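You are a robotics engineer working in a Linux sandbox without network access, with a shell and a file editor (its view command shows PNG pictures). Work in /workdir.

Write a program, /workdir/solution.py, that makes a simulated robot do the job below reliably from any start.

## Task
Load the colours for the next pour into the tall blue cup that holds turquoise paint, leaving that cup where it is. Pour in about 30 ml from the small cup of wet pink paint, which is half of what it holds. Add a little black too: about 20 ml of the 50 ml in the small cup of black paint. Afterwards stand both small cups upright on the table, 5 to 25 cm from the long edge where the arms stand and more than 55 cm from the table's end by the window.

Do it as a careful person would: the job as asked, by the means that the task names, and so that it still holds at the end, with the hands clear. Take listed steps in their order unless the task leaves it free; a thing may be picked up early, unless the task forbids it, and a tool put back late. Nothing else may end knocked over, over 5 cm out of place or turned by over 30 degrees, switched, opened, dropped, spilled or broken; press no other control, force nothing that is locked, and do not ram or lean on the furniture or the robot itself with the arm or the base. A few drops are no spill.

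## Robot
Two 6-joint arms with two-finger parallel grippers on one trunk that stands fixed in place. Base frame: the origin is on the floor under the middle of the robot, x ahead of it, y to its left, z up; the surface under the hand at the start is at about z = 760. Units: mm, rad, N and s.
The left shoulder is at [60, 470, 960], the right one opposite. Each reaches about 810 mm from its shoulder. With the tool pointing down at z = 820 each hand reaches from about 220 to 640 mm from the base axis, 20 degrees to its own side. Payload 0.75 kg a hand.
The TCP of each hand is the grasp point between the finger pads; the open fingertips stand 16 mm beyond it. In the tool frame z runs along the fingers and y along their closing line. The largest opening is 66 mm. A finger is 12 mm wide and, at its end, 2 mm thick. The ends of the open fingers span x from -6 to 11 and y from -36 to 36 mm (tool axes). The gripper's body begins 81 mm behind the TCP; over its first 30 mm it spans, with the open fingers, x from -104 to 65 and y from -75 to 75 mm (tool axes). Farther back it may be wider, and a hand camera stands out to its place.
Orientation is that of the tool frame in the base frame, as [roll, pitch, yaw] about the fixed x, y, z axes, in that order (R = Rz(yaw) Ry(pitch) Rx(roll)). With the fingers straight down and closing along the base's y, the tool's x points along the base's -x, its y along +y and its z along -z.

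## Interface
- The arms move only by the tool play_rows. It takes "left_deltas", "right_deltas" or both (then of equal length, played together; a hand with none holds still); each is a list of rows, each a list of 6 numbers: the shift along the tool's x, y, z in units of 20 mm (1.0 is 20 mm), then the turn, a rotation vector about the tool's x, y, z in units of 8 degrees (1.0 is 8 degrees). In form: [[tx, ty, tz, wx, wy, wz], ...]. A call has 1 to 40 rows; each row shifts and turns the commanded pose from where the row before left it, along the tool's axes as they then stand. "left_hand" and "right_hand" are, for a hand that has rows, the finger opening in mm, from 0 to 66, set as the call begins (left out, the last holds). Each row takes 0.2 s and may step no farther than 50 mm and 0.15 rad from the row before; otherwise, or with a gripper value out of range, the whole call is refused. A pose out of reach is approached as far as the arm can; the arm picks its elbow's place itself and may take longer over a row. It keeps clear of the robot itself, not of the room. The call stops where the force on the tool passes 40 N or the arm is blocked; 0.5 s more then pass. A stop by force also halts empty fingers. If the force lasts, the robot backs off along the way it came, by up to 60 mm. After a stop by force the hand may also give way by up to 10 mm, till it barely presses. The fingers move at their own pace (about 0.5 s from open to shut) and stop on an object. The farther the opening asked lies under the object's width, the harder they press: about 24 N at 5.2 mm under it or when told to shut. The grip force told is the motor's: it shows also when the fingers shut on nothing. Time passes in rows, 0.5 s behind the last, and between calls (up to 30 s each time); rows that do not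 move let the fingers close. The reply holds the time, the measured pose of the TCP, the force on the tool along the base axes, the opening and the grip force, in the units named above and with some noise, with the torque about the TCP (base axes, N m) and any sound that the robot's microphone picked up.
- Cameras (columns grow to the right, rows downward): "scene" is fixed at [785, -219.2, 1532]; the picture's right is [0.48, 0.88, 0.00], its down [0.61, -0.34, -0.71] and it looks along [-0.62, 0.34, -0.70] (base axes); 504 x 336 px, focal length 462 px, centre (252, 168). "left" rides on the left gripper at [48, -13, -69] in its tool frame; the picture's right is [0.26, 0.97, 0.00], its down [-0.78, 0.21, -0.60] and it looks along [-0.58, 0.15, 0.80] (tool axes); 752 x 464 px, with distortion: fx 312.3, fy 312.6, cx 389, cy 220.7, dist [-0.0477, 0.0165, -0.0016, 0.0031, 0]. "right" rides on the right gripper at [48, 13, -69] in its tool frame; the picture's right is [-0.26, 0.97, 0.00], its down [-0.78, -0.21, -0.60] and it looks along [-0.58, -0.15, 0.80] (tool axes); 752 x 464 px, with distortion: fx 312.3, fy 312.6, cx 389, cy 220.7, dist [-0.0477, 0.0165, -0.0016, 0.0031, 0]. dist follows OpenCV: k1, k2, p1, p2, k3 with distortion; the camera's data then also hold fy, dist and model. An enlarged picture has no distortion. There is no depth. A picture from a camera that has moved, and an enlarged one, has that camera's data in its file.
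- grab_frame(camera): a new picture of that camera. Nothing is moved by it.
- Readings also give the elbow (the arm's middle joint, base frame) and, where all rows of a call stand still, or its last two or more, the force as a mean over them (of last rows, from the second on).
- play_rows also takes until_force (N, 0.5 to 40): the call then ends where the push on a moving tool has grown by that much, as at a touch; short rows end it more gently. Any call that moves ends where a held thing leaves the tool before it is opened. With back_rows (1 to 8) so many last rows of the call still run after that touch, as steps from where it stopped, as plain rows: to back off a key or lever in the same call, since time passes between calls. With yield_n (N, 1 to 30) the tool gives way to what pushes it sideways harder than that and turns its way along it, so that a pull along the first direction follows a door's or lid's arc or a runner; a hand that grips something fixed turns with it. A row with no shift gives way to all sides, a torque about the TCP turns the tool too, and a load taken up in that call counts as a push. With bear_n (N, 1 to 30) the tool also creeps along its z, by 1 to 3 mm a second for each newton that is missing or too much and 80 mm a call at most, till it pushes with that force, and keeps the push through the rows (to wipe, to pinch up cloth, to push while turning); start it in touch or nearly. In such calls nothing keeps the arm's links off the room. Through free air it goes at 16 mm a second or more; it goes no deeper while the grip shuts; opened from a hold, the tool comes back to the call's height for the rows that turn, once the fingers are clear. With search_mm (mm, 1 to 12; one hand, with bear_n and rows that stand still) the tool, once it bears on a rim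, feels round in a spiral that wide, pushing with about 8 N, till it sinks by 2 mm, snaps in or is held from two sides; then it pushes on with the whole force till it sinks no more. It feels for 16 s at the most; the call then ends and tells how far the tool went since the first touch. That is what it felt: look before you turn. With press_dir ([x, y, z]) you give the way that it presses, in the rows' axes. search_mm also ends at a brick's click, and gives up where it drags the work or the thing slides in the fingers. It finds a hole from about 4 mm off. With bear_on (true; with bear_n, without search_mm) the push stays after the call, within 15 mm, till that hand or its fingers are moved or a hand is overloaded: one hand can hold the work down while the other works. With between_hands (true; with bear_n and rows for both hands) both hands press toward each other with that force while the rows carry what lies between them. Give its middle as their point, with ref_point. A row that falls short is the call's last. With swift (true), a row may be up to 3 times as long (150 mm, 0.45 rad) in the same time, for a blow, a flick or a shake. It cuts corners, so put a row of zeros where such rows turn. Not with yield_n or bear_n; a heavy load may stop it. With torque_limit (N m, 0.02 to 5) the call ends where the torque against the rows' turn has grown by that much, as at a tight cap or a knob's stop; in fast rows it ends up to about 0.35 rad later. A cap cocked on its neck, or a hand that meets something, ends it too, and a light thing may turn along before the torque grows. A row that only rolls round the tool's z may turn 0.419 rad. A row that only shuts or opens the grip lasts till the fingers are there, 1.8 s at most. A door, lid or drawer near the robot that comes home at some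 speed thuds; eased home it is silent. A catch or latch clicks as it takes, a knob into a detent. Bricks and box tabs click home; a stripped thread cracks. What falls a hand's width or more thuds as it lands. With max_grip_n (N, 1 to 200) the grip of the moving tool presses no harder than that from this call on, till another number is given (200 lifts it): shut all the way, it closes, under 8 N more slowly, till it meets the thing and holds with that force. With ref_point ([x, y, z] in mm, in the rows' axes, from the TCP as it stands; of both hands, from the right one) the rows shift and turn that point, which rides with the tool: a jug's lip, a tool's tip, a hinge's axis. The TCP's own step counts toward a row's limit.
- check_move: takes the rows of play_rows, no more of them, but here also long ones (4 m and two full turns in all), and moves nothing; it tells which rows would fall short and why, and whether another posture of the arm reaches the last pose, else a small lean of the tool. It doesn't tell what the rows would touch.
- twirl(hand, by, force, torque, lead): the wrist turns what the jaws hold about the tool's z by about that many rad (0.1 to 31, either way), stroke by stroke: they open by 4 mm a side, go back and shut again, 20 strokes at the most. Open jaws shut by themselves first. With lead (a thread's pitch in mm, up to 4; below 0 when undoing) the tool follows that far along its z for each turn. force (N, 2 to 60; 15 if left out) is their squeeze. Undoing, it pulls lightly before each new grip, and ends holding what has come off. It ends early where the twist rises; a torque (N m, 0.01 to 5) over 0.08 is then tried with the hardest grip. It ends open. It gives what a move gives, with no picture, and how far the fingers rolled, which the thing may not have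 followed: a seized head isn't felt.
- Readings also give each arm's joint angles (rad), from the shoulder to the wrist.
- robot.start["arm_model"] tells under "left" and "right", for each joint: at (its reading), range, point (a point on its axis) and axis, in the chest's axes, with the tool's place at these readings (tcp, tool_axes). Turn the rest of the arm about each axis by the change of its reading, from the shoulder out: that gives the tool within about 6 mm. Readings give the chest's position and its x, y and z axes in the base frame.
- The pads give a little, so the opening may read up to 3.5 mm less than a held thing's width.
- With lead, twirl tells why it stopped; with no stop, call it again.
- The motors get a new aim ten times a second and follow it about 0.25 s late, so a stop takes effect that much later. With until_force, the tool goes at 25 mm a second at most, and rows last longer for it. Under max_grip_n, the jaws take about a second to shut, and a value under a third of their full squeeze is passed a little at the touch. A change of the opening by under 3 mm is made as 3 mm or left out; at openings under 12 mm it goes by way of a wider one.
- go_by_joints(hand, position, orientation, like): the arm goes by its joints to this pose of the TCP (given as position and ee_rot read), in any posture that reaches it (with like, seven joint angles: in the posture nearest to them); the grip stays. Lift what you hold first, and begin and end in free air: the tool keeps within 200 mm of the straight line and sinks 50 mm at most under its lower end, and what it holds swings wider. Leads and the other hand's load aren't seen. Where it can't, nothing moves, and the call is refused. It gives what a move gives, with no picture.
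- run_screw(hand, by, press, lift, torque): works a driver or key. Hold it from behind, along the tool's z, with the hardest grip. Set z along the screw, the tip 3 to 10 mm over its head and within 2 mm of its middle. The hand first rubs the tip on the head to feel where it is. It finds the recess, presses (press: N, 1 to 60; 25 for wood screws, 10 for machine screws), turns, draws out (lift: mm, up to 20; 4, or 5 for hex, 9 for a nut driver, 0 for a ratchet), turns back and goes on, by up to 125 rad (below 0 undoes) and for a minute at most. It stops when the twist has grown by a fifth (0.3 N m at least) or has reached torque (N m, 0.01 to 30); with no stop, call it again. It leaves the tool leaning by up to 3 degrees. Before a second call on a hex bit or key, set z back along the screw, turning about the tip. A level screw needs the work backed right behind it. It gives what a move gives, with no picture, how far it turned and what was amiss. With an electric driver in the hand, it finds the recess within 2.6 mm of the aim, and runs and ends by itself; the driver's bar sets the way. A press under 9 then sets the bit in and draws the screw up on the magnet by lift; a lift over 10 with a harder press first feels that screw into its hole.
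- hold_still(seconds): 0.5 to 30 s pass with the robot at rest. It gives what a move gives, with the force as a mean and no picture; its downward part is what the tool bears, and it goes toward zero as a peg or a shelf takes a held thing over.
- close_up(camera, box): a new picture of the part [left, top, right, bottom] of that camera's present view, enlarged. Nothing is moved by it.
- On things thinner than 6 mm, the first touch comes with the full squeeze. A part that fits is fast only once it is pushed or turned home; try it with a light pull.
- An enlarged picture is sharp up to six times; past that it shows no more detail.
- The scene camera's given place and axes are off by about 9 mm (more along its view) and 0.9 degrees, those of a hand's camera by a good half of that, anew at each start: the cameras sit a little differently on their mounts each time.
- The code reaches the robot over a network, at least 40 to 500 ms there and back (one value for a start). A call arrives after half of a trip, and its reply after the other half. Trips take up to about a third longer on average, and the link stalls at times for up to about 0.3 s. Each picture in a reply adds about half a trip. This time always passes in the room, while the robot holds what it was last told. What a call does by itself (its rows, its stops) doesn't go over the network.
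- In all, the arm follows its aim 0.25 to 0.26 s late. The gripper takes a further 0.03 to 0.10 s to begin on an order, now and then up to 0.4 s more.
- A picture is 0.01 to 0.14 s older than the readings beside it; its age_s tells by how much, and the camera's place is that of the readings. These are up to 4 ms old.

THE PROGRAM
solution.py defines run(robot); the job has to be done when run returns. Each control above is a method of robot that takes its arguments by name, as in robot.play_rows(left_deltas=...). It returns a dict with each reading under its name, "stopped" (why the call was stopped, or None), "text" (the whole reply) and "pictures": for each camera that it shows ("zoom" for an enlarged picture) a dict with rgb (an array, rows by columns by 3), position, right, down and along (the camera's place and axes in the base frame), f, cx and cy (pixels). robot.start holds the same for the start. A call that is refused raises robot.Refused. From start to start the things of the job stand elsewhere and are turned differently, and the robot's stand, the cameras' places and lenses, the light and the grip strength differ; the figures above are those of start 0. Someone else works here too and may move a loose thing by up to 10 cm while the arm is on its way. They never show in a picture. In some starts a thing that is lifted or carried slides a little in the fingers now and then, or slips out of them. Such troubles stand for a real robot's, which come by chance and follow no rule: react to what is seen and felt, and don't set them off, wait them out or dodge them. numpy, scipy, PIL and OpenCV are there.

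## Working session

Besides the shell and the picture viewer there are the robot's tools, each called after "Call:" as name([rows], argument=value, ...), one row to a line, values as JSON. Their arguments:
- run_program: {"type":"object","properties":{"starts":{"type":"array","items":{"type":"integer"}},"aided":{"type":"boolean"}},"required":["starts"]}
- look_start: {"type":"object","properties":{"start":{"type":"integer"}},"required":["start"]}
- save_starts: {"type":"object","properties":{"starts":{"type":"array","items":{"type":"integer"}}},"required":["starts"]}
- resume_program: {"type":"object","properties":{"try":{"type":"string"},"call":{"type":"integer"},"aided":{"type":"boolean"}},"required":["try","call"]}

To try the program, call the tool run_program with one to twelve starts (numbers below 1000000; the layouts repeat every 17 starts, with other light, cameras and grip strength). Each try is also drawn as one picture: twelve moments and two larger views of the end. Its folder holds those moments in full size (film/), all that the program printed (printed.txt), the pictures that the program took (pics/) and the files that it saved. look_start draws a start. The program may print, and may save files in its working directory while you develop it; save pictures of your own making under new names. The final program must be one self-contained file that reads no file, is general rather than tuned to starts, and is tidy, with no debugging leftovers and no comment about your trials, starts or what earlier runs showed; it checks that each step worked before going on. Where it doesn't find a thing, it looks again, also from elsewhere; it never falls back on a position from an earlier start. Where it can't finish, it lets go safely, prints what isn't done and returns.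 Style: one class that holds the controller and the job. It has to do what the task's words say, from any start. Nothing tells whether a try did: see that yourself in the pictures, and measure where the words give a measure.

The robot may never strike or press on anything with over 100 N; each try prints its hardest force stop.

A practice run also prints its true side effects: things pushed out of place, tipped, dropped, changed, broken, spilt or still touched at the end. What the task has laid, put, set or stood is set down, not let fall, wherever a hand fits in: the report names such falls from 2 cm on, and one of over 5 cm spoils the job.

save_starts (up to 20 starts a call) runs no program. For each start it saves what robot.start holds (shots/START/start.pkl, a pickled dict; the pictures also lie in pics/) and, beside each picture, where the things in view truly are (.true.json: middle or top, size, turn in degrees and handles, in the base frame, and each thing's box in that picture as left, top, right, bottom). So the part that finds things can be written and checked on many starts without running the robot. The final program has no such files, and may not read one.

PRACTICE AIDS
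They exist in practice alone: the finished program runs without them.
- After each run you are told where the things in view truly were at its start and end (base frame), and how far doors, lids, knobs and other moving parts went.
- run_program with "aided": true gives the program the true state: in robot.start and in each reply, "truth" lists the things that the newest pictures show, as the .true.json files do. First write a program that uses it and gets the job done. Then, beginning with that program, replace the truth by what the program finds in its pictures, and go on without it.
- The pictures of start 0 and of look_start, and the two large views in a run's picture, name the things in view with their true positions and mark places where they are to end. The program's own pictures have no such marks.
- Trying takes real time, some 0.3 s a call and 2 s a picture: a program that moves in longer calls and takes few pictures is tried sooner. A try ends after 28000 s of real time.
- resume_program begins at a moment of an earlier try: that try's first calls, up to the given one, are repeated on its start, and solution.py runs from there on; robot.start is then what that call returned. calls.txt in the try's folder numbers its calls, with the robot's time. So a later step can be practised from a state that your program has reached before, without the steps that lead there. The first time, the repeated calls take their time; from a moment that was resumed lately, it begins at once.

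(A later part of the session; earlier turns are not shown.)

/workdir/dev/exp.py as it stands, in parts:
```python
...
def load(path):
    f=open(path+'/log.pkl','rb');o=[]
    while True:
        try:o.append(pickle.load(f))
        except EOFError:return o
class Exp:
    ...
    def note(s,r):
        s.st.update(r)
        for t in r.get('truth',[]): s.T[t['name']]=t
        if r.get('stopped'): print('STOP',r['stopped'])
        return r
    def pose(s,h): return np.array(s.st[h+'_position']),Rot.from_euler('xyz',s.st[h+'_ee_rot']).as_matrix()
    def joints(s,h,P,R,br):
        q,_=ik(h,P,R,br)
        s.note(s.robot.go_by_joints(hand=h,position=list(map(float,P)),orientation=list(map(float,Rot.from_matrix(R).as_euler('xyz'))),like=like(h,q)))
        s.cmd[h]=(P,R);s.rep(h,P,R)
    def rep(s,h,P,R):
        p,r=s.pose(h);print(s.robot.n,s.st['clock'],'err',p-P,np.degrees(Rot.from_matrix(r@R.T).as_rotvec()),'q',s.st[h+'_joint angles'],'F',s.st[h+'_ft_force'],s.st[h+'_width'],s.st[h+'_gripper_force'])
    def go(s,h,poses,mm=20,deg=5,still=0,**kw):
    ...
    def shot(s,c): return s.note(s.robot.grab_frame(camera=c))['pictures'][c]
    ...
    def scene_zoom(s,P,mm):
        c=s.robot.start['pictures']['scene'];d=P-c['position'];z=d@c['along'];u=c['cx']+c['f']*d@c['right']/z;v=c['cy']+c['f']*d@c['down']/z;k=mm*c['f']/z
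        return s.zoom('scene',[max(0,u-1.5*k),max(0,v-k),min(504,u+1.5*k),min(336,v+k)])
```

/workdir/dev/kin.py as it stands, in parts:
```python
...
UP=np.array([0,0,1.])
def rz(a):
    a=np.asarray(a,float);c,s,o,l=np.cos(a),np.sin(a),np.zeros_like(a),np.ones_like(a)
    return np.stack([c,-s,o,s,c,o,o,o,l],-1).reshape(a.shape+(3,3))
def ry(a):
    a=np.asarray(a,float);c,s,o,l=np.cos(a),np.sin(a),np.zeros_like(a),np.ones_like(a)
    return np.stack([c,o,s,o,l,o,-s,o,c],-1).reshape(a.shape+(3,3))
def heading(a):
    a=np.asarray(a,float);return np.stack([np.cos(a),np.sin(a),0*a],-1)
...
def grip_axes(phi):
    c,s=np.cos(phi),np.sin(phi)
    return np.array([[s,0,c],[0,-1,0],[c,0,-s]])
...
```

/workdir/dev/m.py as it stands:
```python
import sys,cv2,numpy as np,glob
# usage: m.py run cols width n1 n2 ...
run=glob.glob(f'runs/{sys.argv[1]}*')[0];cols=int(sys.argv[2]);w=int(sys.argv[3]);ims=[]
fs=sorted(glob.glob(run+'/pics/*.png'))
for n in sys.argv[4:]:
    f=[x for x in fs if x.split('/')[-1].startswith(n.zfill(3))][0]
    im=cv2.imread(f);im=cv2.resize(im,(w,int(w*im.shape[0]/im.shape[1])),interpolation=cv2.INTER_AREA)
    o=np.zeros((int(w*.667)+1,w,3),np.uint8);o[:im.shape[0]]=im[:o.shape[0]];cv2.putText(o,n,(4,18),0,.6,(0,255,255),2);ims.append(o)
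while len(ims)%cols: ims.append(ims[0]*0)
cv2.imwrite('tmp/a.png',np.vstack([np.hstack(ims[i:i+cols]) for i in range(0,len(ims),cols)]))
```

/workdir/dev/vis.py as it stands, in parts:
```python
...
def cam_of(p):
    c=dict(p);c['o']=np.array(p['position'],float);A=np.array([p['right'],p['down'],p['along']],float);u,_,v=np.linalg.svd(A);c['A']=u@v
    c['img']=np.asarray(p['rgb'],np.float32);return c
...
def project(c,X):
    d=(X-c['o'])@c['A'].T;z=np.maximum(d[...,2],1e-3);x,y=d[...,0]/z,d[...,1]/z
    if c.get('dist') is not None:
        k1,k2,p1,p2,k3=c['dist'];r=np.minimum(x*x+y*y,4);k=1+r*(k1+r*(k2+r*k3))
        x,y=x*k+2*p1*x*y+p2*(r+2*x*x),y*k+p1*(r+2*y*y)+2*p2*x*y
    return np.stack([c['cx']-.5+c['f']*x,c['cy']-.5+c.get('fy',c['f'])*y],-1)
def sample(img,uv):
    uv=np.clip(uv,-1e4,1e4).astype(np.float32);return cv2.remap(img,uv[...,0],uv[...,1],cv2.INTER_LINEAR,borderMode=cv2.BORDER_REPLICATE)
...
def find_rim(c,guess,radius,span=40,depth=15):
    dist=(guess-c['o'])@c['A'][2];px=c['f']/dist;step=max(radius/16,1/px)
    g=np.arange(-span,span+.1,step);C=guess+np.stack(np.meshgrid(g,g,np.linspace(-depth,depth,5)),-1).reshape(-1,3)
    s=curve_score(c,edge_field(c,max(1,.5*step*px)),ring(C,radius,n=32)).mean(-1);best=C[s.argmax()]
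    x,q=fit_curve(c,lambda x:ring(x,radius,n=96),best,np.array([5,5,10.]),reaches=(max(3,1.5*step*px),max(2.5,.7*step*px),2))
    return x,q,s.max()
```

```bash
cd /workdir; cat >> dev/vis.py <<'E'
def finger_outline(w):
    t=np.linspace(.08,1,12)[:,None];o=[]
    for s in (-1,1):
        a=np.array([-.7,s*w/2,16.]);b=np.array([9.3,s*w/2,16.]);c=np.array([9.3,s*(w/2+1.6),16.])
        o+=[a+t*np.array([-4.8,0,-25]),a+(.1+.8*t)*(b-a),c+t*np.array([5.05,s*10.8,-25])]
    return np.array(o)
def mount_error(c,P,R,w):
    c=dict(c,A=c['A']@R,o=(c['o']-P)@R);g=cv2.GaussianBlur(c['img'].max(-1),(0,0),1);X=finger_outline(w)
    uv=project(c,X);t=uv[:,-1]-uv[:,0];n=t[:,::-1]*[1,-1]/np.linalg.norm(t,axis=1,keepdims=True)
    n*=np.sign((n*(uv.mean(1)-np.repeat(uv.reshape(2,-1,2).mean(1),3,0))).sum(1))[:,None];n=np.repeat(n,12,0);X=X.reshape(-1,3)
    d=np.zeros(3)
    for span,step,off in ((14,1.,3),(1.5,.25,1.2)):
        G=d+np.stack(np.meshgrid(*[np.arange(-span,span+.01,step)]*3),-1).reshape(-1,3)
        uv=project(c,X[None]-G[:,None]);a,b=sample(g,uv+off*n),sample(g,uv-off*n);sc=np.clip((a-b)/(a+b+10),-.2,.5)
        k=sc.mean(1).argmax();d=G[k]
    return d,float((sc[k]>.08).mean())
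E
cat > solution.py <<'E'
import sys;sys.path.insert(0,'/workdir/dev')
from exp import *
from vis import *
def run(robot):
    e=Exp(robot);h='left';N='used cup with dried pink paint';c=np.array(e.T[N]['centre']);c[2]=820;bl=np.array(e.T['blue rinsing cup']['centre']);bl[2]=870
    al=np.radians(20);G=grip_axes(np.radians(50));R=rz(al)@G;f=heading(al)
    e.joints('right',np.array([280,-470,1100.]),ry(np.pi),1)
    e.joints(h,c+UP*230,R,1)
    e.go(h,[(c-f*20+UP*110,R)],still=2);cam=cam_of(e.shot(h));D,q=mount_error(cam,*e.pose(h),66);print('mount',D,q)
    def look():
        cam=cam_of(e.shot(h));cam['o']=cam['o']+e.pose(h)[1]@D;return cam
    def servo(T,R,tol=1.5,n=4,**kw):
        for k in range(n):
            p,r=e.pose(h);cp,cr=e.cmd[h]
            if k and np.linalg.norm(T-p)<tol: break
            e.go(h,[(cp+T-p,R@r.T@cr)],still=1,**kw)
    c,q,s=find_rim(look(),c,30.3);print('rim',c,q,s)
    e.go(h,[(c-f*40+UP*35,R)],still=2);c,q,s=find_rim(look(),c,30.3,15,6);print('rim',c,q,s)
    grip=lambda:c-UP*27-R[:,0]*4
    servo(grip()-f*24+UP*6,R,tol=2,mm=10);c,q,s=find_rim(look(),c,30.3,10,4);print('rim',c,q,s)
    servo(grip(),R,mm=6);c,q,s=find_rim(look(),c,30.3,8,4);print('rim',c,q,s,e.pose(h)[0]-grip())
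    e.scene_zoom(c,100)
    e.go(h,[],still=6,left_hand=0,max_grip_n=8);c2,q,s=find_rim(look(),c,30.3,8,4);print('rim',c2,q,s,e.T[N])
    p,r=e.cmd[h];e.go(h,[(p+UP*160,r)],mm=10,still=2);look();print(e.T[N],e.pose(h)[0])
    psi=np.radians(30);be=al+psi
    def pose(th):
        C=rz(be)@ry(np.radians(th))@rz(-psi);lip=bl-18*heading(be)+UP*np.interp(th,[0,45,65],[90,42,35])
        return lip-C@(30*heading(psi)+UP*27+G[:,0]*4),C@G
    e.go(h,[pose(0)],mm=15,still=2);b,q,s=find_rim(look(),bl,43.3);print('blue',b,q,s,e.T[N],e.pose(h)[0]);e.scene_zoom(bl+UP*40,120)
    last=0
    for th in (20,35,42,48,52,56,60,45,20,0):
        e.go(h,[pose(t) for t in np.linspace(last,th,5)[1:]],mm=8,deg=2,still=2);last=th
        look();print('TH',th,e.T[N],e.pose(h)[0]);e.scene_zoom(bl+UP*20,70)
        if 42<=th<=60: e.note(e.robot.hold_still(seconds=2));look()
E
```

```text
(no output)
```

Call:
run_program(starts=[0], aided=true)

```text
start 0: the program ran to its end; ended at 78 s after 67 calls; force stops 0; side effects: none; picture: runs/005_start0/film.png
truly, at the start (base frame, mm): used cup with dried pink paint middle [337.0, 358.0, 790.0], turned -115.0 degrees; blue rinsing cup middle [447.0, 109.0, 815.0], turned 21.0 degrees; table front edge top [405.0, 500.0, 760.0], turned -90.0 degrees; small paint cup middle [337.0, -91.0, 788.0], turned -13.0 degrees; black paint bottle nozzle cap middle [627.0, 200.0, 978.0], turned -105.0 degrees; black paint bottle middle [627.0, 200.0, 864.0], turned -105.0 degrees
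truly, at the end (base frame, mm): used cup with dried pink paint middle [342.0, 357.0, 790.0], turned -113.0 degrees; blue rinsing cup middle [447.0, 109.0, 815.0], turned 21.0 degrees; table front edge top [405.0, 500.0, 760.0], turned -90.0 degrees; small paint cup middle [337.0, -91.0, 788.0], turned -13.0 degrees; microfibre cloth middle [401.0, -431.0, 762.0], its own corners [[245.0, -262.0, 740.0], [246.0, -585.0, 737.0], [556.0, -593.0, 763.0], [558.0, -270.0, 765.0]], 100% lying open
, 0.929, -0.072, 1.637, -1.485] F [3.5, -13.9, 5.9] 0.0 14.4
TH 42 {'name': 'used cup with dried pink paint', 'centre': [342.0, 357.0, 790.0], 'size': [63.0, 61.0, 61.0], 'yaw': -113.0, 'tilt': 0, 'foot_top_z': [760.0, 821.0]} [ 238.2   27.4 1152. ]
37 46.8 err [-167.6  -35.7  237.6] [ 1.8  0.7 -1.1] q [1.175, 0.232, 0.0, 0.991, 0.033, 1.569, -1.489] F [7.5, -20.6, 13.5] 0.0 13.9
TH 48 {'name': 'used cup with dried pink paint', 'centre': [342.0, 357.0, 790.0], 'size': [63.0, 61.0, 61.0], 'yaw': -113.0, 'tilt': 0, 'foot_top_z': [760.0, 821.0]} [ 238.5   26.9 1153. ]
42 51.5 err [-166.5  -36.4  237.1] [ 1.7  0.8 -1. ] q [1.141, 0.208, 0.0, 1.033, 0.106, 1.52, -1.499] F [7.8, -19.1, 12.2] 0.0 13.8
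TH 52 {'name': 'used cup with dried pink paint', 'centre': [342.0, 357.0, 790.0], 'size': [63.0, 61.0, 61.0], 'yaw': -113.0, 'tilt': 0, 'foot_top_z': [760.0, 821.0]} [ 239.9   26.5 1154.2]
47 56.3 err [-166.8  -34.9  237.5] [ 1.8  0.8 -1.1] q [1.11, 0.18, 0.0, 1.079, 0.176, 1.477, -1.515] F [8.4, -18.6, 11.7] 0.0 13.9
TH 56 {'name': 'used cup with dried pink paint', 'centre': [342.0, 357.0, 790.0], 'size': [63.0, 61.0, 61.0], 'yaw': -113.0, 'tilt': 0, 'foot_top_z': [760.0, 821.0]} [ 240.    28.5 1156.2]
52 61.1 err [-167.   -34.4  237.6] [ 1.6  0.8 -1.1] q [1.079, 0.152, 0.0, 1.129, 0.25, 1.429, -1.534] F [7.9, -17.2, 10.8] 0.0 14.0
TH 60 {'name': 'used cup with dried pink paint', 'centre': [342.0, 357.0, 790.0], 'size': [63.0, 61.0, 61.0], 'yaw': -113.0, 'tilt': 0, 'foot_top_z': [760.0, 821.0]} [ 240.3   29.7 1157.8]
57 66.7 err [-166.8  -28.8  248.3] [ 0.2  0.4 -0.7] q [1.185, 0.218, 0.0, 0.977, -0.01, 1.592, -1.489] F [-5.6, 17.1, -14.0] 0.0 14.5
TH 45 {'name': 'used cup with dried pink paint', 'centre': [342.0, 357.0, 790.0], 'size': [63.0, 61.0, 61.0], 'yaw': -113.0, 'tilt': 0, 'foot_top_z': [760.0, 821.0]} [ 239.2   33.7 1162.5]
62 73.9 err [-167.3  -29.3  248.2] [ 0.2  0.4 -0.6] q [1.346, 0.443, 0.0, 0.614, -0.438, 1.941, -1.587] F [-4.0, 22.9, -16.6] 0.0 13.5
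TH 20 {'name': 'used cup with dried pink paint', 'centre': [342.0, 357.0, 790.0], 'size': [63.0, 61.0, 61.0], 'yaw': -113.0, 'tilt': 0, 'foot_top_z': [760.0, 821.0]} [ 240.7   35.6 1170.2]
65 77.6 err [-167.4  -31.3  247.5] [ 0.1  0.7 -0.9] q [1.431, 0.661, 0.0, 0.297, -0.838, 2.15, -1.871] F [0.1, 9.7, -3.6] 0.0 13.9
TH 0 {'name': 'used cup with dried pink paint', 'centre': [342.0, 357.0, 790.0], 'size': [63.0, 61.0, 61.0], 'yaw': -113.0, 'tilt': 0, 'foot_top_z': [760.0, 821.0]} [ 245.9   39.9 1177.9]
```

```bash
cd /workdir; head -32 runs/005_start0/printed.txt | cut -c1-260; ls runs/005_start0/pics | grep png | head -14 | tr '\n' ' '
```

```text
1 2.0 err [ 3.2  1.1 -4.7] [0.2 1.2 0.1] q [0.002, -0.428, 0.0, 1.873, 0.003, 1.717, -0.002] F [10.9, 1.0, 7.6] 65.9 0.1
2 4.5 err [ 0.4 -0.3 -5.9] [0.5 0.9 0.4] q [0.782, -0.422, 0.0, 2.194, -0.686, 1.155, -1.792] F [7.3, -8.0, 4.7] 65.9 0.0
3 6.9 err [-2.3 -0.6  0.1] [-0.1  0.1  0.1] q [0.878, -0.283, 0.0, 2.503, -0.901, 0.883, -1.332] F [0.8, -1.2, 6.3] 65.9 0.1
mount [-5.2  1.8  9. ] 0.9583333333333334
rim [331.6 364.6 821.9] 1.0 0.9295691556678898
6 9.4 err [ 0.7  1.6 -0.1] [-0.2 -0.   0.3] q [0.955, -0.072, 0.0, 2.651, -1.166, 0.742, -0.864] F [1.5, -0.8, 5.9] 65.9 0.1
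rim [335.  370.5 820.8] 1.0 0.9122633785852241
8 11.0 err [-8.5 -6.1 33.9] [-0.3 -0.1  0.1] q [0.93, 0.049, 0.0, 2.662, -1.335, 0.686, -0.679] F [-0.3, -4.1, 6.2] 65.9 0.0
9 11.8 err [-17.8 -13.7  67.7] [-0.4 -0.1 -0. ] q [0.93, 0.049, 0.0, 2.662, -1.335, 0.686, -0.679] F [-0.7, -2.8, 6.4] 65.9 0.0
10 12.6 err [-27.2 -21.2 101.3] [-0.4 -0.1 -0.2] q [0.93, 0.049, 0.0, 2.663, -1.335, 0.686, -0.679] F [-1.4, -2.1, 6.3] 65.9 0.1
11 13.4 err [-36.8 -28.4 134.9] [-0.5 -0.1 -0.4] q [0.93, 0.051, 0.0, 2.663, -1.335, 0.684, -0.679] F [0.2, -2.6, 5.3] 65.9 0.0
rim [336.4 371.3 821.5] 0.7291666666666666 0.6689690494529008
13 14.4 err [-70.3 -44.5 173.6] [-0.5 -0.1 -0.5] q [0.929, 0.051, 0.0, 2.663, -1.337, 0.684, -0.679] F [-1.2, -2.5, 4.1] 65.9 0.1
14 15.2 err [-103.8  -60.2  212.2] [-0.5 -0.1 -0.7] q [0.927, 0.051, 0.0, 2.663, -1.337, 0.684, -0.679] F [-0.6, -2.7, 4.4] 65.9 0.0
15 16.0 err [-137.3  -75.9  250.6] [-0.4 -0.1 -0.9] q [0.927, 0.051, 0.0, 2.665, -1.337, 0.684, -0.679] F [-0.6, -2.5, 4.5] 65.9 0.1
16 16.8 err [-171.   -91.5  289.1] [-0.4 -0.1 -1.1] q [0.927, 0.051, 0.0, 2.665, -1.337, 0.684, -0.679] F [-0.8, -2.1, 5.0] 65.9 0.0
rim [336.7 371.3 821.4] 0.75 0.701072253713081 [-33.9 -15.5  38.6]
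19 22.9 err [-171.1  -90.1  288.2] [-0.1  0.2 -0.9] q [0.923, 0.052, 0.0, 2.665, -1.333, 0.682, -0.686] F [-2.6, 0.9, 2.8] 0.0 14.2
rim [341.1 371.  821.6] 0.625 0.5815597294548531 {'name': 'used cup with dried pink paint', 'centre': [342.0, 357.0, 790.0], 'size': [63.0, 61.0, 61.0], 'yaw': -113.0, 'tilt': 0, 'foot_top_z': [760.0, 821.0]}
21 27.3 err [-172.1  -89.9  279.4] [ 0.8  1.1 -1. ] q [0.925, -0.436, 0.0, 2.426, -0.764, 1.086, -1.531] F [1.1, -0.9, -8.8] 0.0 14.3
{'name': 'used cup with dried pink paint', 'centre': [342.0, 357.0, 790.0], 'size': [63.0, 61.0, 61.0], 'yaw': -113.0, 'tilt': 0, 'foot_top_z': [760.0, 821.0]} [298.8 356.3 980.7]
23 33.2 err [-166.7  -31.1  249.1] [ 0.4  0.3 -0.9] q [1.431, 0.688, 0.0, 0.246, -0.86, 2.168, -1.899] F [-0.4, 9.2, -1.8] 0.0 13.9
blue [440.4 111.1 859.1] 1.0 0.9482427267179704 {'name': 'used cup with dried pink paint', 'centre': [342.0, 357.0, 790.0], 'size': [63.0, 61.0, 61.0], 'yaw': -113.0, 'tilt': 0, 'foot_top_z': [760.0, 821.0]} [ 246.6   40.1 1179.5]
26 37.0 err [-168.6  -37.8  236.2] [ 2.   0.5 -0.9] q [1.354, 0.492, 0.0, 0.576, -0.449, 1.96, -1.599] F [2.2, -14.2, 5.7] 0.0 14.2
TH 20 {'name': 'used cup with dried pink paint', 'centre': [342.0, 357.0, 790.0], 'size': [63.0, 61.0, 61.0], 'yaw': -113.0, 'tilt': 0, 'foot_top_z': [760.0, 821.0]} [ 239.4   27.1 1158.2]
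29 39.9 err [-167.8  -36.   235.7] [ 2.1  0.5 -1.3] q [1.265, 0.339, 0.0, 0.817, -0.188, 1.747, -1.504] F [7.0, -23.8, 14.6] 0.0 13.8
TH 35 {'name': 'used cup with dried pink paint', 'centre': [342.0, 357.0, 790.0], 'size': [63.0, 61.0, 61.0], 'yaw': -113.0, 'tilt': 0, 'foot_top_z': [760.0, 821.0]} [ 238.4   26.7 1152.9]
32 42.0 err [-167.7  -35.   236.9] [ 1.7  0.5 -0.9] q [1.218, 0.271, 0.0, 0.929, -0.072, 1.637, -1.485] F [3.5, -13.9, 5.9] 0.0 14.4
TH 42 {'name': 'used cup with dried pink paint', 'centre': [342.0, 357.0, 790.0], 'size': [63.0, 61.0, 61.0], 'yaw': -113.0, 'tilt': 0, 'foot_top_z': [760.0, 821.0]} [ 238.2   27.4 1152. ]
37 46.8 err [-167.6  -35.7  237.6] [ 1.8  0.7 -1.1] q [1.175, 0.232, 0.0, 0.991, 0.033, 1.569, -1.489] F [7.5, -20.6, 13.5] 0.0 13.9
TH 48 {'name': 'used cup with dried pink paint', 'centre': [342.0, 357.0, 790.0], 'size': [63.0, 61.0, 61.0], 'yaw': -113.0, 'tilt': 0, 'foot_top_z': [760.0, 821.0]} [ 238.5   26.9 1153. ]
42 51.5 err [-166.5  -36.4  237.1] [ 1.7  0.8 -1. ] q [1.141, 0.208, 0.0, 1.033, 0.106, 1.52, -1.499] F [7.8, -19.1, 12.2] 0.0 13.8
000_left.png 000_right.png 000_scene.png 005_left.png 006_left.png 008_left.png 014_left.png 019_left.png 020_zoom.png 023_left.png 025_left.png 028_left.png 029_zoom.png 031_left.png 
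```

```bash
cd /workdir; python3 -c "
import sys;sys.path.insert(0,'dev')
from exp import *
L=load('runs/005_start0')
for n,name,kw,d in L:
    if n in (6,8,9,19,21): print(n,name,{k:v for k,v in kw.items() if 'deltas' not in k},[l for l in d['text'].split('\n') if not l.startswith(('right','chest','left_'))],d['left_position'])
"; python3 dev/m.py 005 2 600 19 20
```

```text
6 play_rows {} ['clock: 9.4', "left joints allow a turn about the tool's z of: [2.094, -3.84]"] [294.7, 352.6, 856.8]
8 play_rows {} ['clock: 11.0', "left hand out of reach, approached as far as the arm can: row 4 (row 4: the arm would meet the robot's body; short by 8.0 mm and 0.0 rad)", "left joints allow a turn about the tool's z of: [0.698, -3.665]"] [300.4, 353.5, 831.2]
9 play_rows {} ['clock: 11.8', "left hand out of reach, approached as far as the arm can: row 1 (row 1: the arm would meet the robot's body; short by 9.0 mm and 0.0 rad)", "left joints allow a turn about the tool's z of: [0.698, -3.665]"] [300.2, 353.6, 831.0]
19 play_rows {'left_hand': 0, 'max_grip_n': 8} ['clock: 22.9', "left joints allow a turn about the tool's z of: [0.0, -3.665]"] [299.8, 356.1, 829.5]
21 play_rows {} ['clock: 27.3', "left joints allow a turn about the tool's z of: [1.396, -4.538]"] [298.8, 356.3, 980.7]
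```

View /workdir/tmp/a.png

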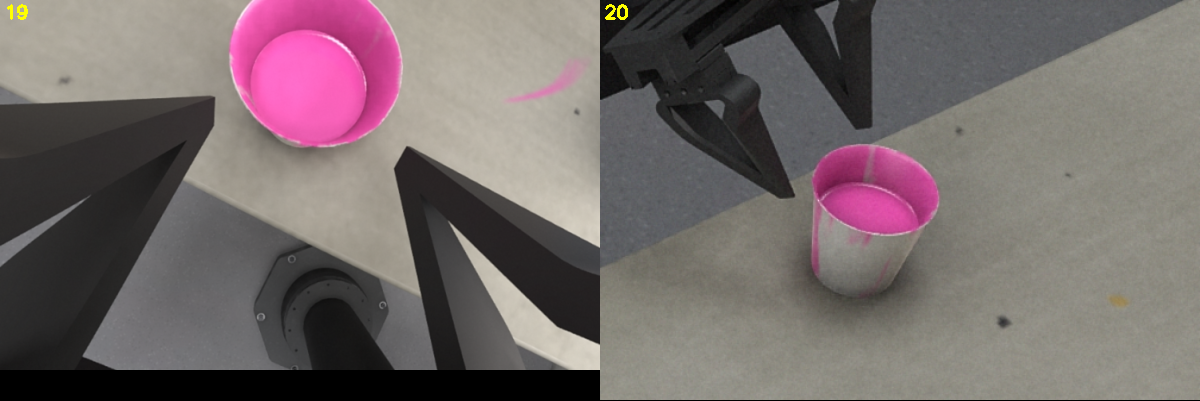

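```bash
cd /workdir; sed -i 's/al=np.radians(20)/al=np.radians(-100)/; s/psi=np.radians(30)/psi=np.radians(-30)/' solution.py
python3 - <<'E'
s=open('/workdir/dev/exp.py').read()
s=s.replace("if r.get('stopped'): print('STOP',r['stopped'])","if r.get('stopped'): print('STOP',r['stopped'])\n        if 'out of reach' in r['text']: raise SystemExit([l for l in r['text'].split('\\n') if 'out of reach' in l])")
s=s.replace("for t in r.get('truth',[]): s.T[t['name']]=t","for t in r.get('truth',[]): s.T[t['name']]={k:t.get(k) for k in t if k not in ('name','size','box','foot_top_z')}")
s=s.replace(""",'q',s.st[h+'_joint angles'],'F'""",",'F'")
open('/workdir/dev/exp.py','w').write(s)
E
```

```text
(no output)
```

Call:
run_program(starts=[0], aided=true)

```text
start 0: the program ran to its end; ended at 69 s after 61 calls; force stops 0; side effects: used pink is still touched; picture: runs/006_start0/film.png
truly, at the start (base frame, mm): used cup with dried pink paint middle [337.0, 358.0, 790.0], turned -115.0 degrees; blue rinsing cup middle [447.0, 109.0, 815.0], turned 21.0 degrees; table front edge top [405.0, 500.0, 760.0], turned -90.0 degrees; small paint cup middle [337.0, -91.0, 788.0], turned -13.0 degrees; black paint bottle nozzle cap middle [627.0, 200.0, 978.0], turned -105.0 degrees; black paint bottle middle [627.0, 200.0, 864.0], turned -105.0 degrees
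truly, at the end (base frame, mm): used cup with dried pink paint middle [470.0, 147.0, 915.0], turned -113.0 degrees; blue rinsing cup middle [449.0, 113.0, 815.0], turned 20.0 degrees; table front edge top [405.0, 500.0, 760.0], turned -90.0 degrees; small paint cup middle [337.0, -91.0, 788.0], turned -13.0 degrees; black paint bottle nozzle cap middle [627.0, 200.0, 978.0], turned -105.0 degrees; black paint bottle middle [627.0, 200.0, 864.0], turned -105.0 degrees; white mixing cup middle [650.0, 40.0, 808.0], turned -90.0 degrees; wooden stir stick middle [630.0, -70.0, 761.0], turned -8.0 degrees; wooden stir stick middle [640.0, -110.0, 761.0], turned 5.0 degrees; microfibre cloth middle [401.0, -431.0, 762.0], its own corners [[245.0, -262.0, 740.0], [246.0, -585.0, 737.0], [556.0, -593.0, 763.0], [558.0, -270.0, 765.0]], 100% lying open; pink paint bottle middle [879.0, 40.0, 839.0], turned -82.0 degrees
im [344.6 356.3 830.4] 0.96875 0.9185092878807335
8 10.7 err [-0.1  0.1  0.1] [ 0.2  0.1 -0. ] F [2.3, 2.3, 5.8] 65.9 0.1
rim [345.6 357.8 827.8] 0.6041666666666666 0.5893403425021021
10 12.7 err [ 0.4  1.1 -0.7] [0.2 0.1 0.1] F [3.1, 2.8, 5.1] 65.9 0.2
rim [344.6 357.7 826.7] 0.84375 0.7093112689455359 [1.5 1.1 0.1]
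13 15.7 err [-0.1  0.4 -1.1] [0.2 0.2 0.3] F [3.0, 0.9, 5.1] 51.7 7.1
rim [345.3 357.8 824.9] 0.6770833333333334 0.7167148136515564 {'centre': [338.0, 358.0, 790.0], 'yaw': -115.0, 'tilt': 0}
15 20.1 err [ -5.9   0.5 -12.7] [-0.1  1.9  0.2] F [0.5, 0.1, -9.5] 51.4 6.7
{'centre': [335.0, 359.0, 938.0], 'yaw': -114.0, 'tilt': 1} [340.4 361.2 945.3]
17 24.6 err [-2.2  3.  -8.9] [ 0.6  0.8 -0. ] F [-16.0, 7.0, -2.1] 51.4 6.5
blue [465.  143.4 878.3] 0.875 0.8908492153710927 {'centre': [470.0, 146.0, 913.0], 'yaw': -114.0, 'tilt': 1} [476.2 151.8 921.5]
20 28.4 err [ -1.1   2.2 -17.7] [ 0.8  1.4 -0.2] F [16.4, -6.7, 2.2] 50.8 6.3
TH 20 {'centre': [478.0, 150.0, 900.0], 'yaw': -114.0, 'tilt': 18} [482.5 157.2 904.3]
23 31.2 err [ -2.6   1.8 -21.8] [1.2 1.8 0. ] F [9.0, -6.9, -4.2] 50.4 6.5
TH 35 {'centre': [480.0, 152.0, 894.0], 'yaw': -109.0, 'tilt': 42} [482.9 159.1 895.4]
26 33.3 err [ -2.5   3.2 -22.1] [1.1 1.9 0.2] F [11.6, -9.0, -0.5] 50.4 7.1
TH 42 {'centre': [480.0, 153.0, 892.0], 'yaw': -107.0, 'tilt': 49} [483.2 160.7 893. ]
31 38.1 err [ -1.7   2.7 -18.8] [0.9 1.8 0.2] F [2.6, -0.8, -2.1] 50.4 6.3
TH 48 {'centre': [481.0, 151.0, 896.0], 'yaw': -105.0, 'tilt': 53} [483.9 160.  896.6]
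36 42.9 err [ -1.4   1.9 -16.3] [0.9 1.1 0.1] F [7.3, -2.9, -1.2] 50.2 6.4
TH 52 {'centre': [481.0, 149.0, 901.0], 'yaw': -101.0, 'tilt': 58} [483.9 158.9 900.8]
41 47.7 err [ -1.7   2.6 -14. ] [0.8 0.9 0.2] F [6.7, -4.4, 1.7] 50.2 6.8
TH 56 {'centre': [481.0, 149.0, 905.0], 'yaw': -98.0, 'tilt': 62} [483.2 159.1 904.7]
46 52.5 err [ -2.7   2.9 -10.8] [0.7 0.8 0.1] F [0.8, 0.1, 2.9] 50.2 6.4
TH 60 {'centre': [479.0, 148.0, 910.0], 'yaw': -94.0, 'tilt': 65} [481.7 158.8 909.4]
51 58.1 err [ -3.5   2.8 -20.2] [1.4 1.5 0.1] F [4.5, -4.7, -1.6] 49.8 6.9
TH 45 {'centre': [479.0, 152.0, 894.0], 'yaw': -104.0, 'tilt': 54} [482.2 160.3 894. ]
56 65.3 err [ -4.6   1.4 -10.8] [ 1.   1.1 -0.2] F [-15.0, 7.0, -2.1] 49.8 6.6
TH 20 {'centre': [475.0, 152.0, 910.0], 'yaw': -111.0, 'tilt': 35} [479.  156.4 911.2]
59 69.0 err [ -3.3   0.8 -11.1] [ 1.   0.9 -0.2] F [-16.0, 6.4, -1.0] 49.8 6.3
TH 0 {'centre': [470.0, 147.0, 915.0], 'yaw': -113.0, 'tilt': 16} [475.1 149.6 919.3]
```

```bash
cd /workdir; head -24 runs/006_start0/printed.txt | cut -c1-200; ls runs/006_start0/pics | grep png | tr '\n' ' ' | sed 's/.png//g'
```

```text
1 2.0 err [ 2.5  1.4 -4.9] [0.1 1.5 0.1] F [10.8, 1.0, 7.8] 65.9 0.1
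2 3.6 err [ 1.2  0.2 -6.9] [ 0.4  1.1 -0.7] F [11.9, -0.4, 3.5] 65.9 0.0
3 6.0 err [-2.2 -1.2  0. ] [ 0.2  0.  -0.3] F [2.5, -0.9, 7.0] 65.9 0.1
mount [-5.2  2.   9. ] 0.75
rim [341.5 353.3 831.5] 1.0 0.9321668569674629
6 8.5 err [-0.4  0.3 -1. ] [ 0.1  0.  -0.3] F [1.6, 0.2, 5.8] 65.9 0.2
rim [344.6 356.3 830.4] 0.96875 0.9185092878807335
8 10.7 err [-0.1  0.1  0.1] [ 0.2  0.1 -0. ] F [2.3, 2.3, 5.8] 65.9 0.1
rim [345.6 357.8 827.8] 0.6041666666666666 0.5893403425021021
10 12.7 err [ 0.4  1.1 -0.7] [0.2 0.1 0.1] F [3.1, 2.8, 5.1] 65.9 0.2
rim [344.6 357.7 826.7] 0.84375 0.7093112689455359 [1.5 1.1 0.1]
13 15.7 err [-0.1  0.4 -1.1] [0.2 0.2 0.3] F [3.0, 0.9, 5.1] 51.7 7.1
rim [345.3 357.8 824.9] 0.6770833333333334 0.7167148136515564 {'centre': [338.0, 358.0, 790.0], 'yaw': -115.0, 'tilt': 0}
15 20.1 err [ -5.9   0.5 -12.7] [-0.1  1.9  0.2] F [0.5, 0.1, -9.5] 51.4 6.7
{'centre': [335.0, 359.0, 938.0], 'yaw': -114.0, 'tilt': 1} [340.4 361.2 945.3]
17 24.6 err [-2.2  3.  -8.9] [ 0.6  0.8 -0. ] F [-16.0, 7.0, -2.1] 51.4 6.5
blue [465.  143.4 878.3] 0.875 0.8908492153710927 {'centre': [470.0, 146.0, 913.0], 'yaw': -114.0, 'tilt': 1} [476.2 151.8 921.5]
20 28.4 err [ -1.1   2.2 -17.7] [ 0.8  1.4 -0.2] F [16.4, -6.7, 2.2] 50.8 6.3
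TH 20 {'centre': [478.0, 150.0, 900.0], 'yaw': -114.0, 'tilt': 18} [482.5 157.2 904.3]
23 31.2 err [ -2.6   1.8 -21.8] [1.2 1.8 0. ] F [9.0, -6.9, -4.2] 50.4 6.5
TH 35 {'centre': [480.0, 152.0, 894.0], 'yaw': -109.0, 'tilt': 42} [482.9 159.1 895.4]
26 33.3 err [ -2.5   3.2 -22.1] [1.1 1.9 0.2] F [11.6, -9.0, -0.5] 50.4 7.1
TH 42 {'centre': [480.0, 153.0, 892.0], 'yaw': -107.0, 'tilt': 49} [483.2 160.7 893. ]
31 38.1 err [ -1.7   2.7 -18.8] [0.9 1.8 0.2] F [2.6, -0.8, -2.1] 50.4 6.3
000_left 000_right 000_scene 005_left 006_left 008_left 010_left 013_left 014_zoom 016_left 019_left 021_left 022_zoom 025_left 026_zoom 028_left 029_zoom 031_left 033_zoom 035_left 037_left 038_zoom 041_left 043_left 044_zoom 046_left 049_left 050_zoom 052_left 054_left 055_zoom 058_left 060_left 061_zoom 064_left 066_left 067_zoom 070_left 071_zoom 
```

```bash
cd /workdir; python3 dev/m.py 006 4 440 13 14 21 22 28 29 43 44 49 50 60 61
```

```text
(no output)
```

View /workdir/tmp/a.png

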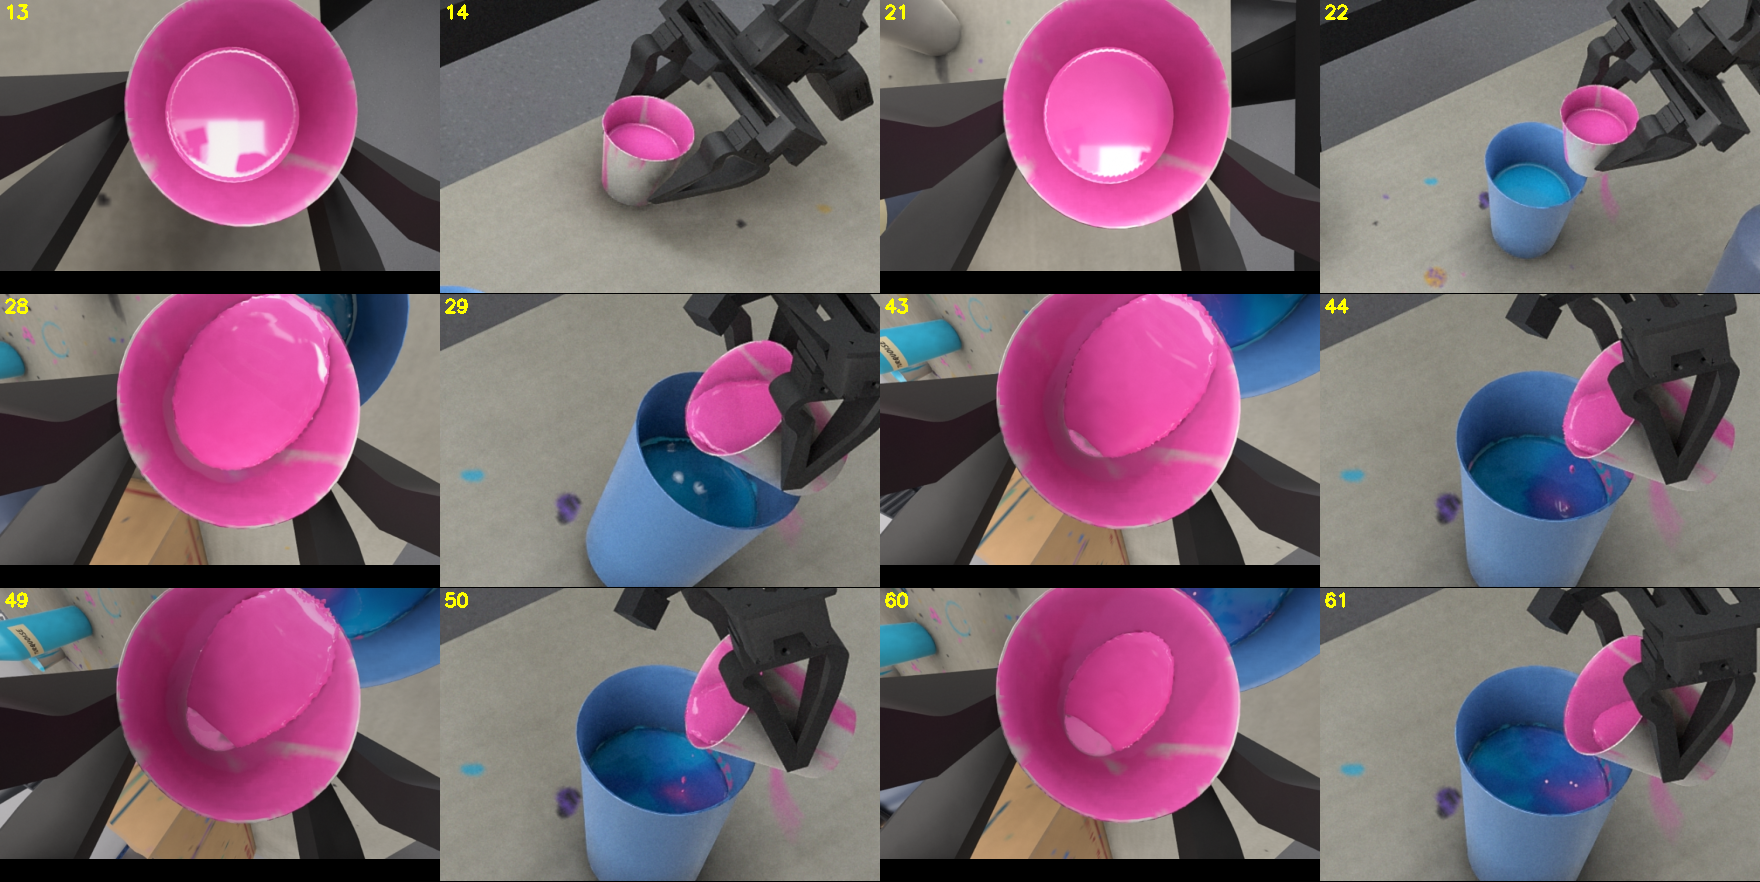

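```bash
cd /workdir; python3 -c "
import cv2,numpy as np
r=lambda n:cv2.imread(f'runs/006_start0/pics/{n}.png')
a=np.hstack([r(n+'_left')[:420,180:680] for n in ('037','052','064')]);b=np.hstack([cv2.resize(r(n+'_zoom')[60:290,130:430],(500,383),interpolation=cv2.INTER_CUBIC) for n in ('038','044','055')])
cv2.imwrite('tmp/a.png',np.vstack([a,b]))"; grep -v "^[0-9]* [0-9.]* s \(grab\|close\|play\|hold\|go_\)" runs/006_start0/calls.txt; python3 -c "
import sys;sys.path.insert(0,'dev')
from exp import *
L=load('runs/006_start0')
for n,name,kw,d in L:
    t=[l for l in d['text'].split('\n') if not l.startswith(('right','chest','left_','clock','left joints','taken')) and 'times; it' not in l]
    if t: print(n,name,t)
print(L[-1][3]['truth'][0])
"
```

```text
{'name': 'used cup with dried pink paint', 'centre': [470.0, 147.0, 915.0], 'size': [63.0, 61.0, 61.0], 'yaw': -113.0, 'tilt': 16, 'foot_top_z': [876.0, 954.0]}
```

View /workdir/tmp/a.png

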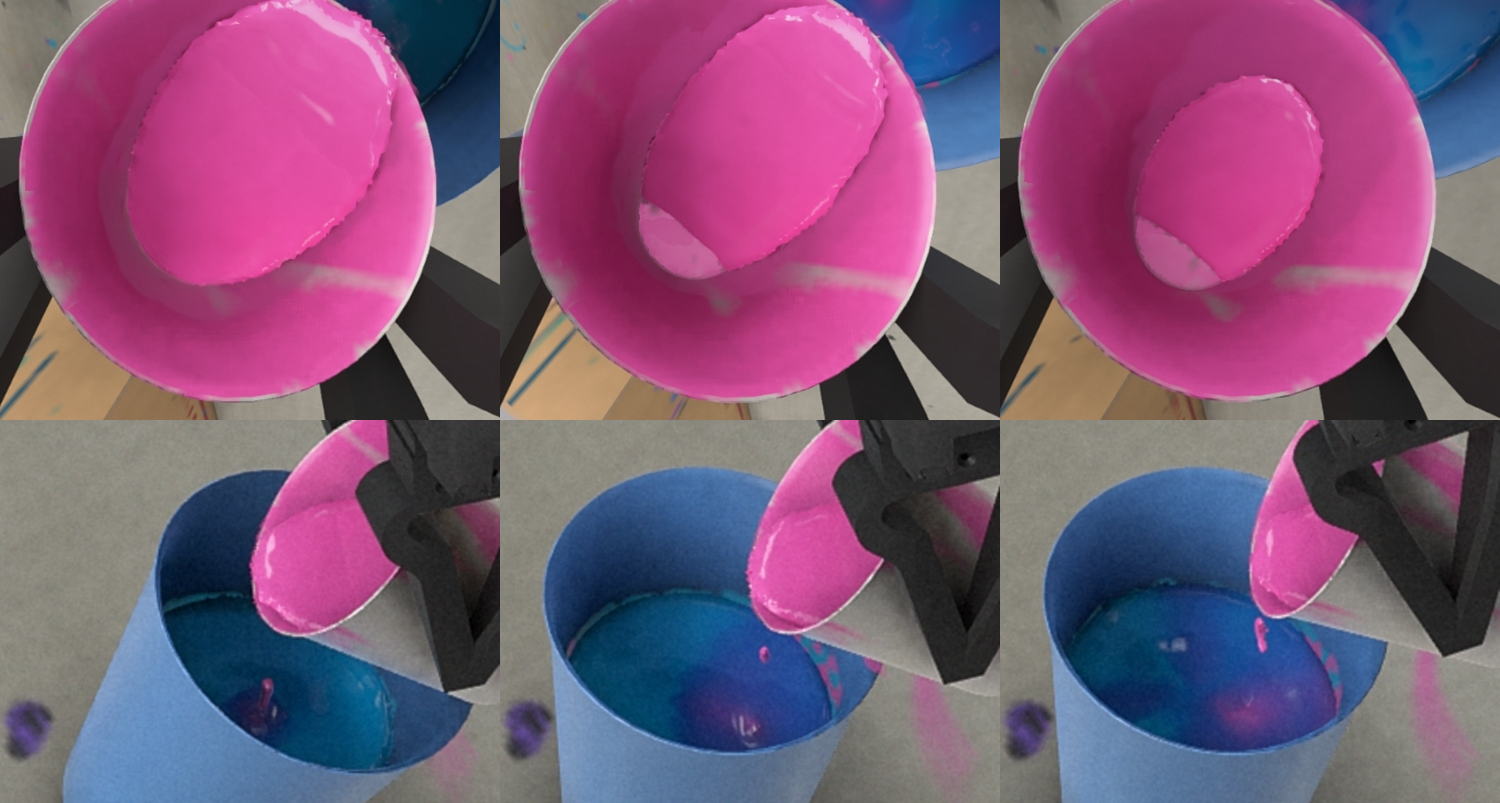

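```bash
cd /workdir; cat > solution.py <<'E'
import sys;sys.path.insert(0,'/workdir/dev')
from exp import *
def run(robot):
    e=Exp(robot)
    for n,mm in (('used cup with dried pink paint',48),('small paint cup',45),('blue rinsing cup',75)):
        e.scene_zoom(np.array(e.T[n]['centre']),mm)
E
cat > dev/q.sh <<'E'
ls -d /workdir/runs/* | tail -${1:-12} | xargs -n1 basename | tr '\n' ' '
E
```

```text
(no output)
```

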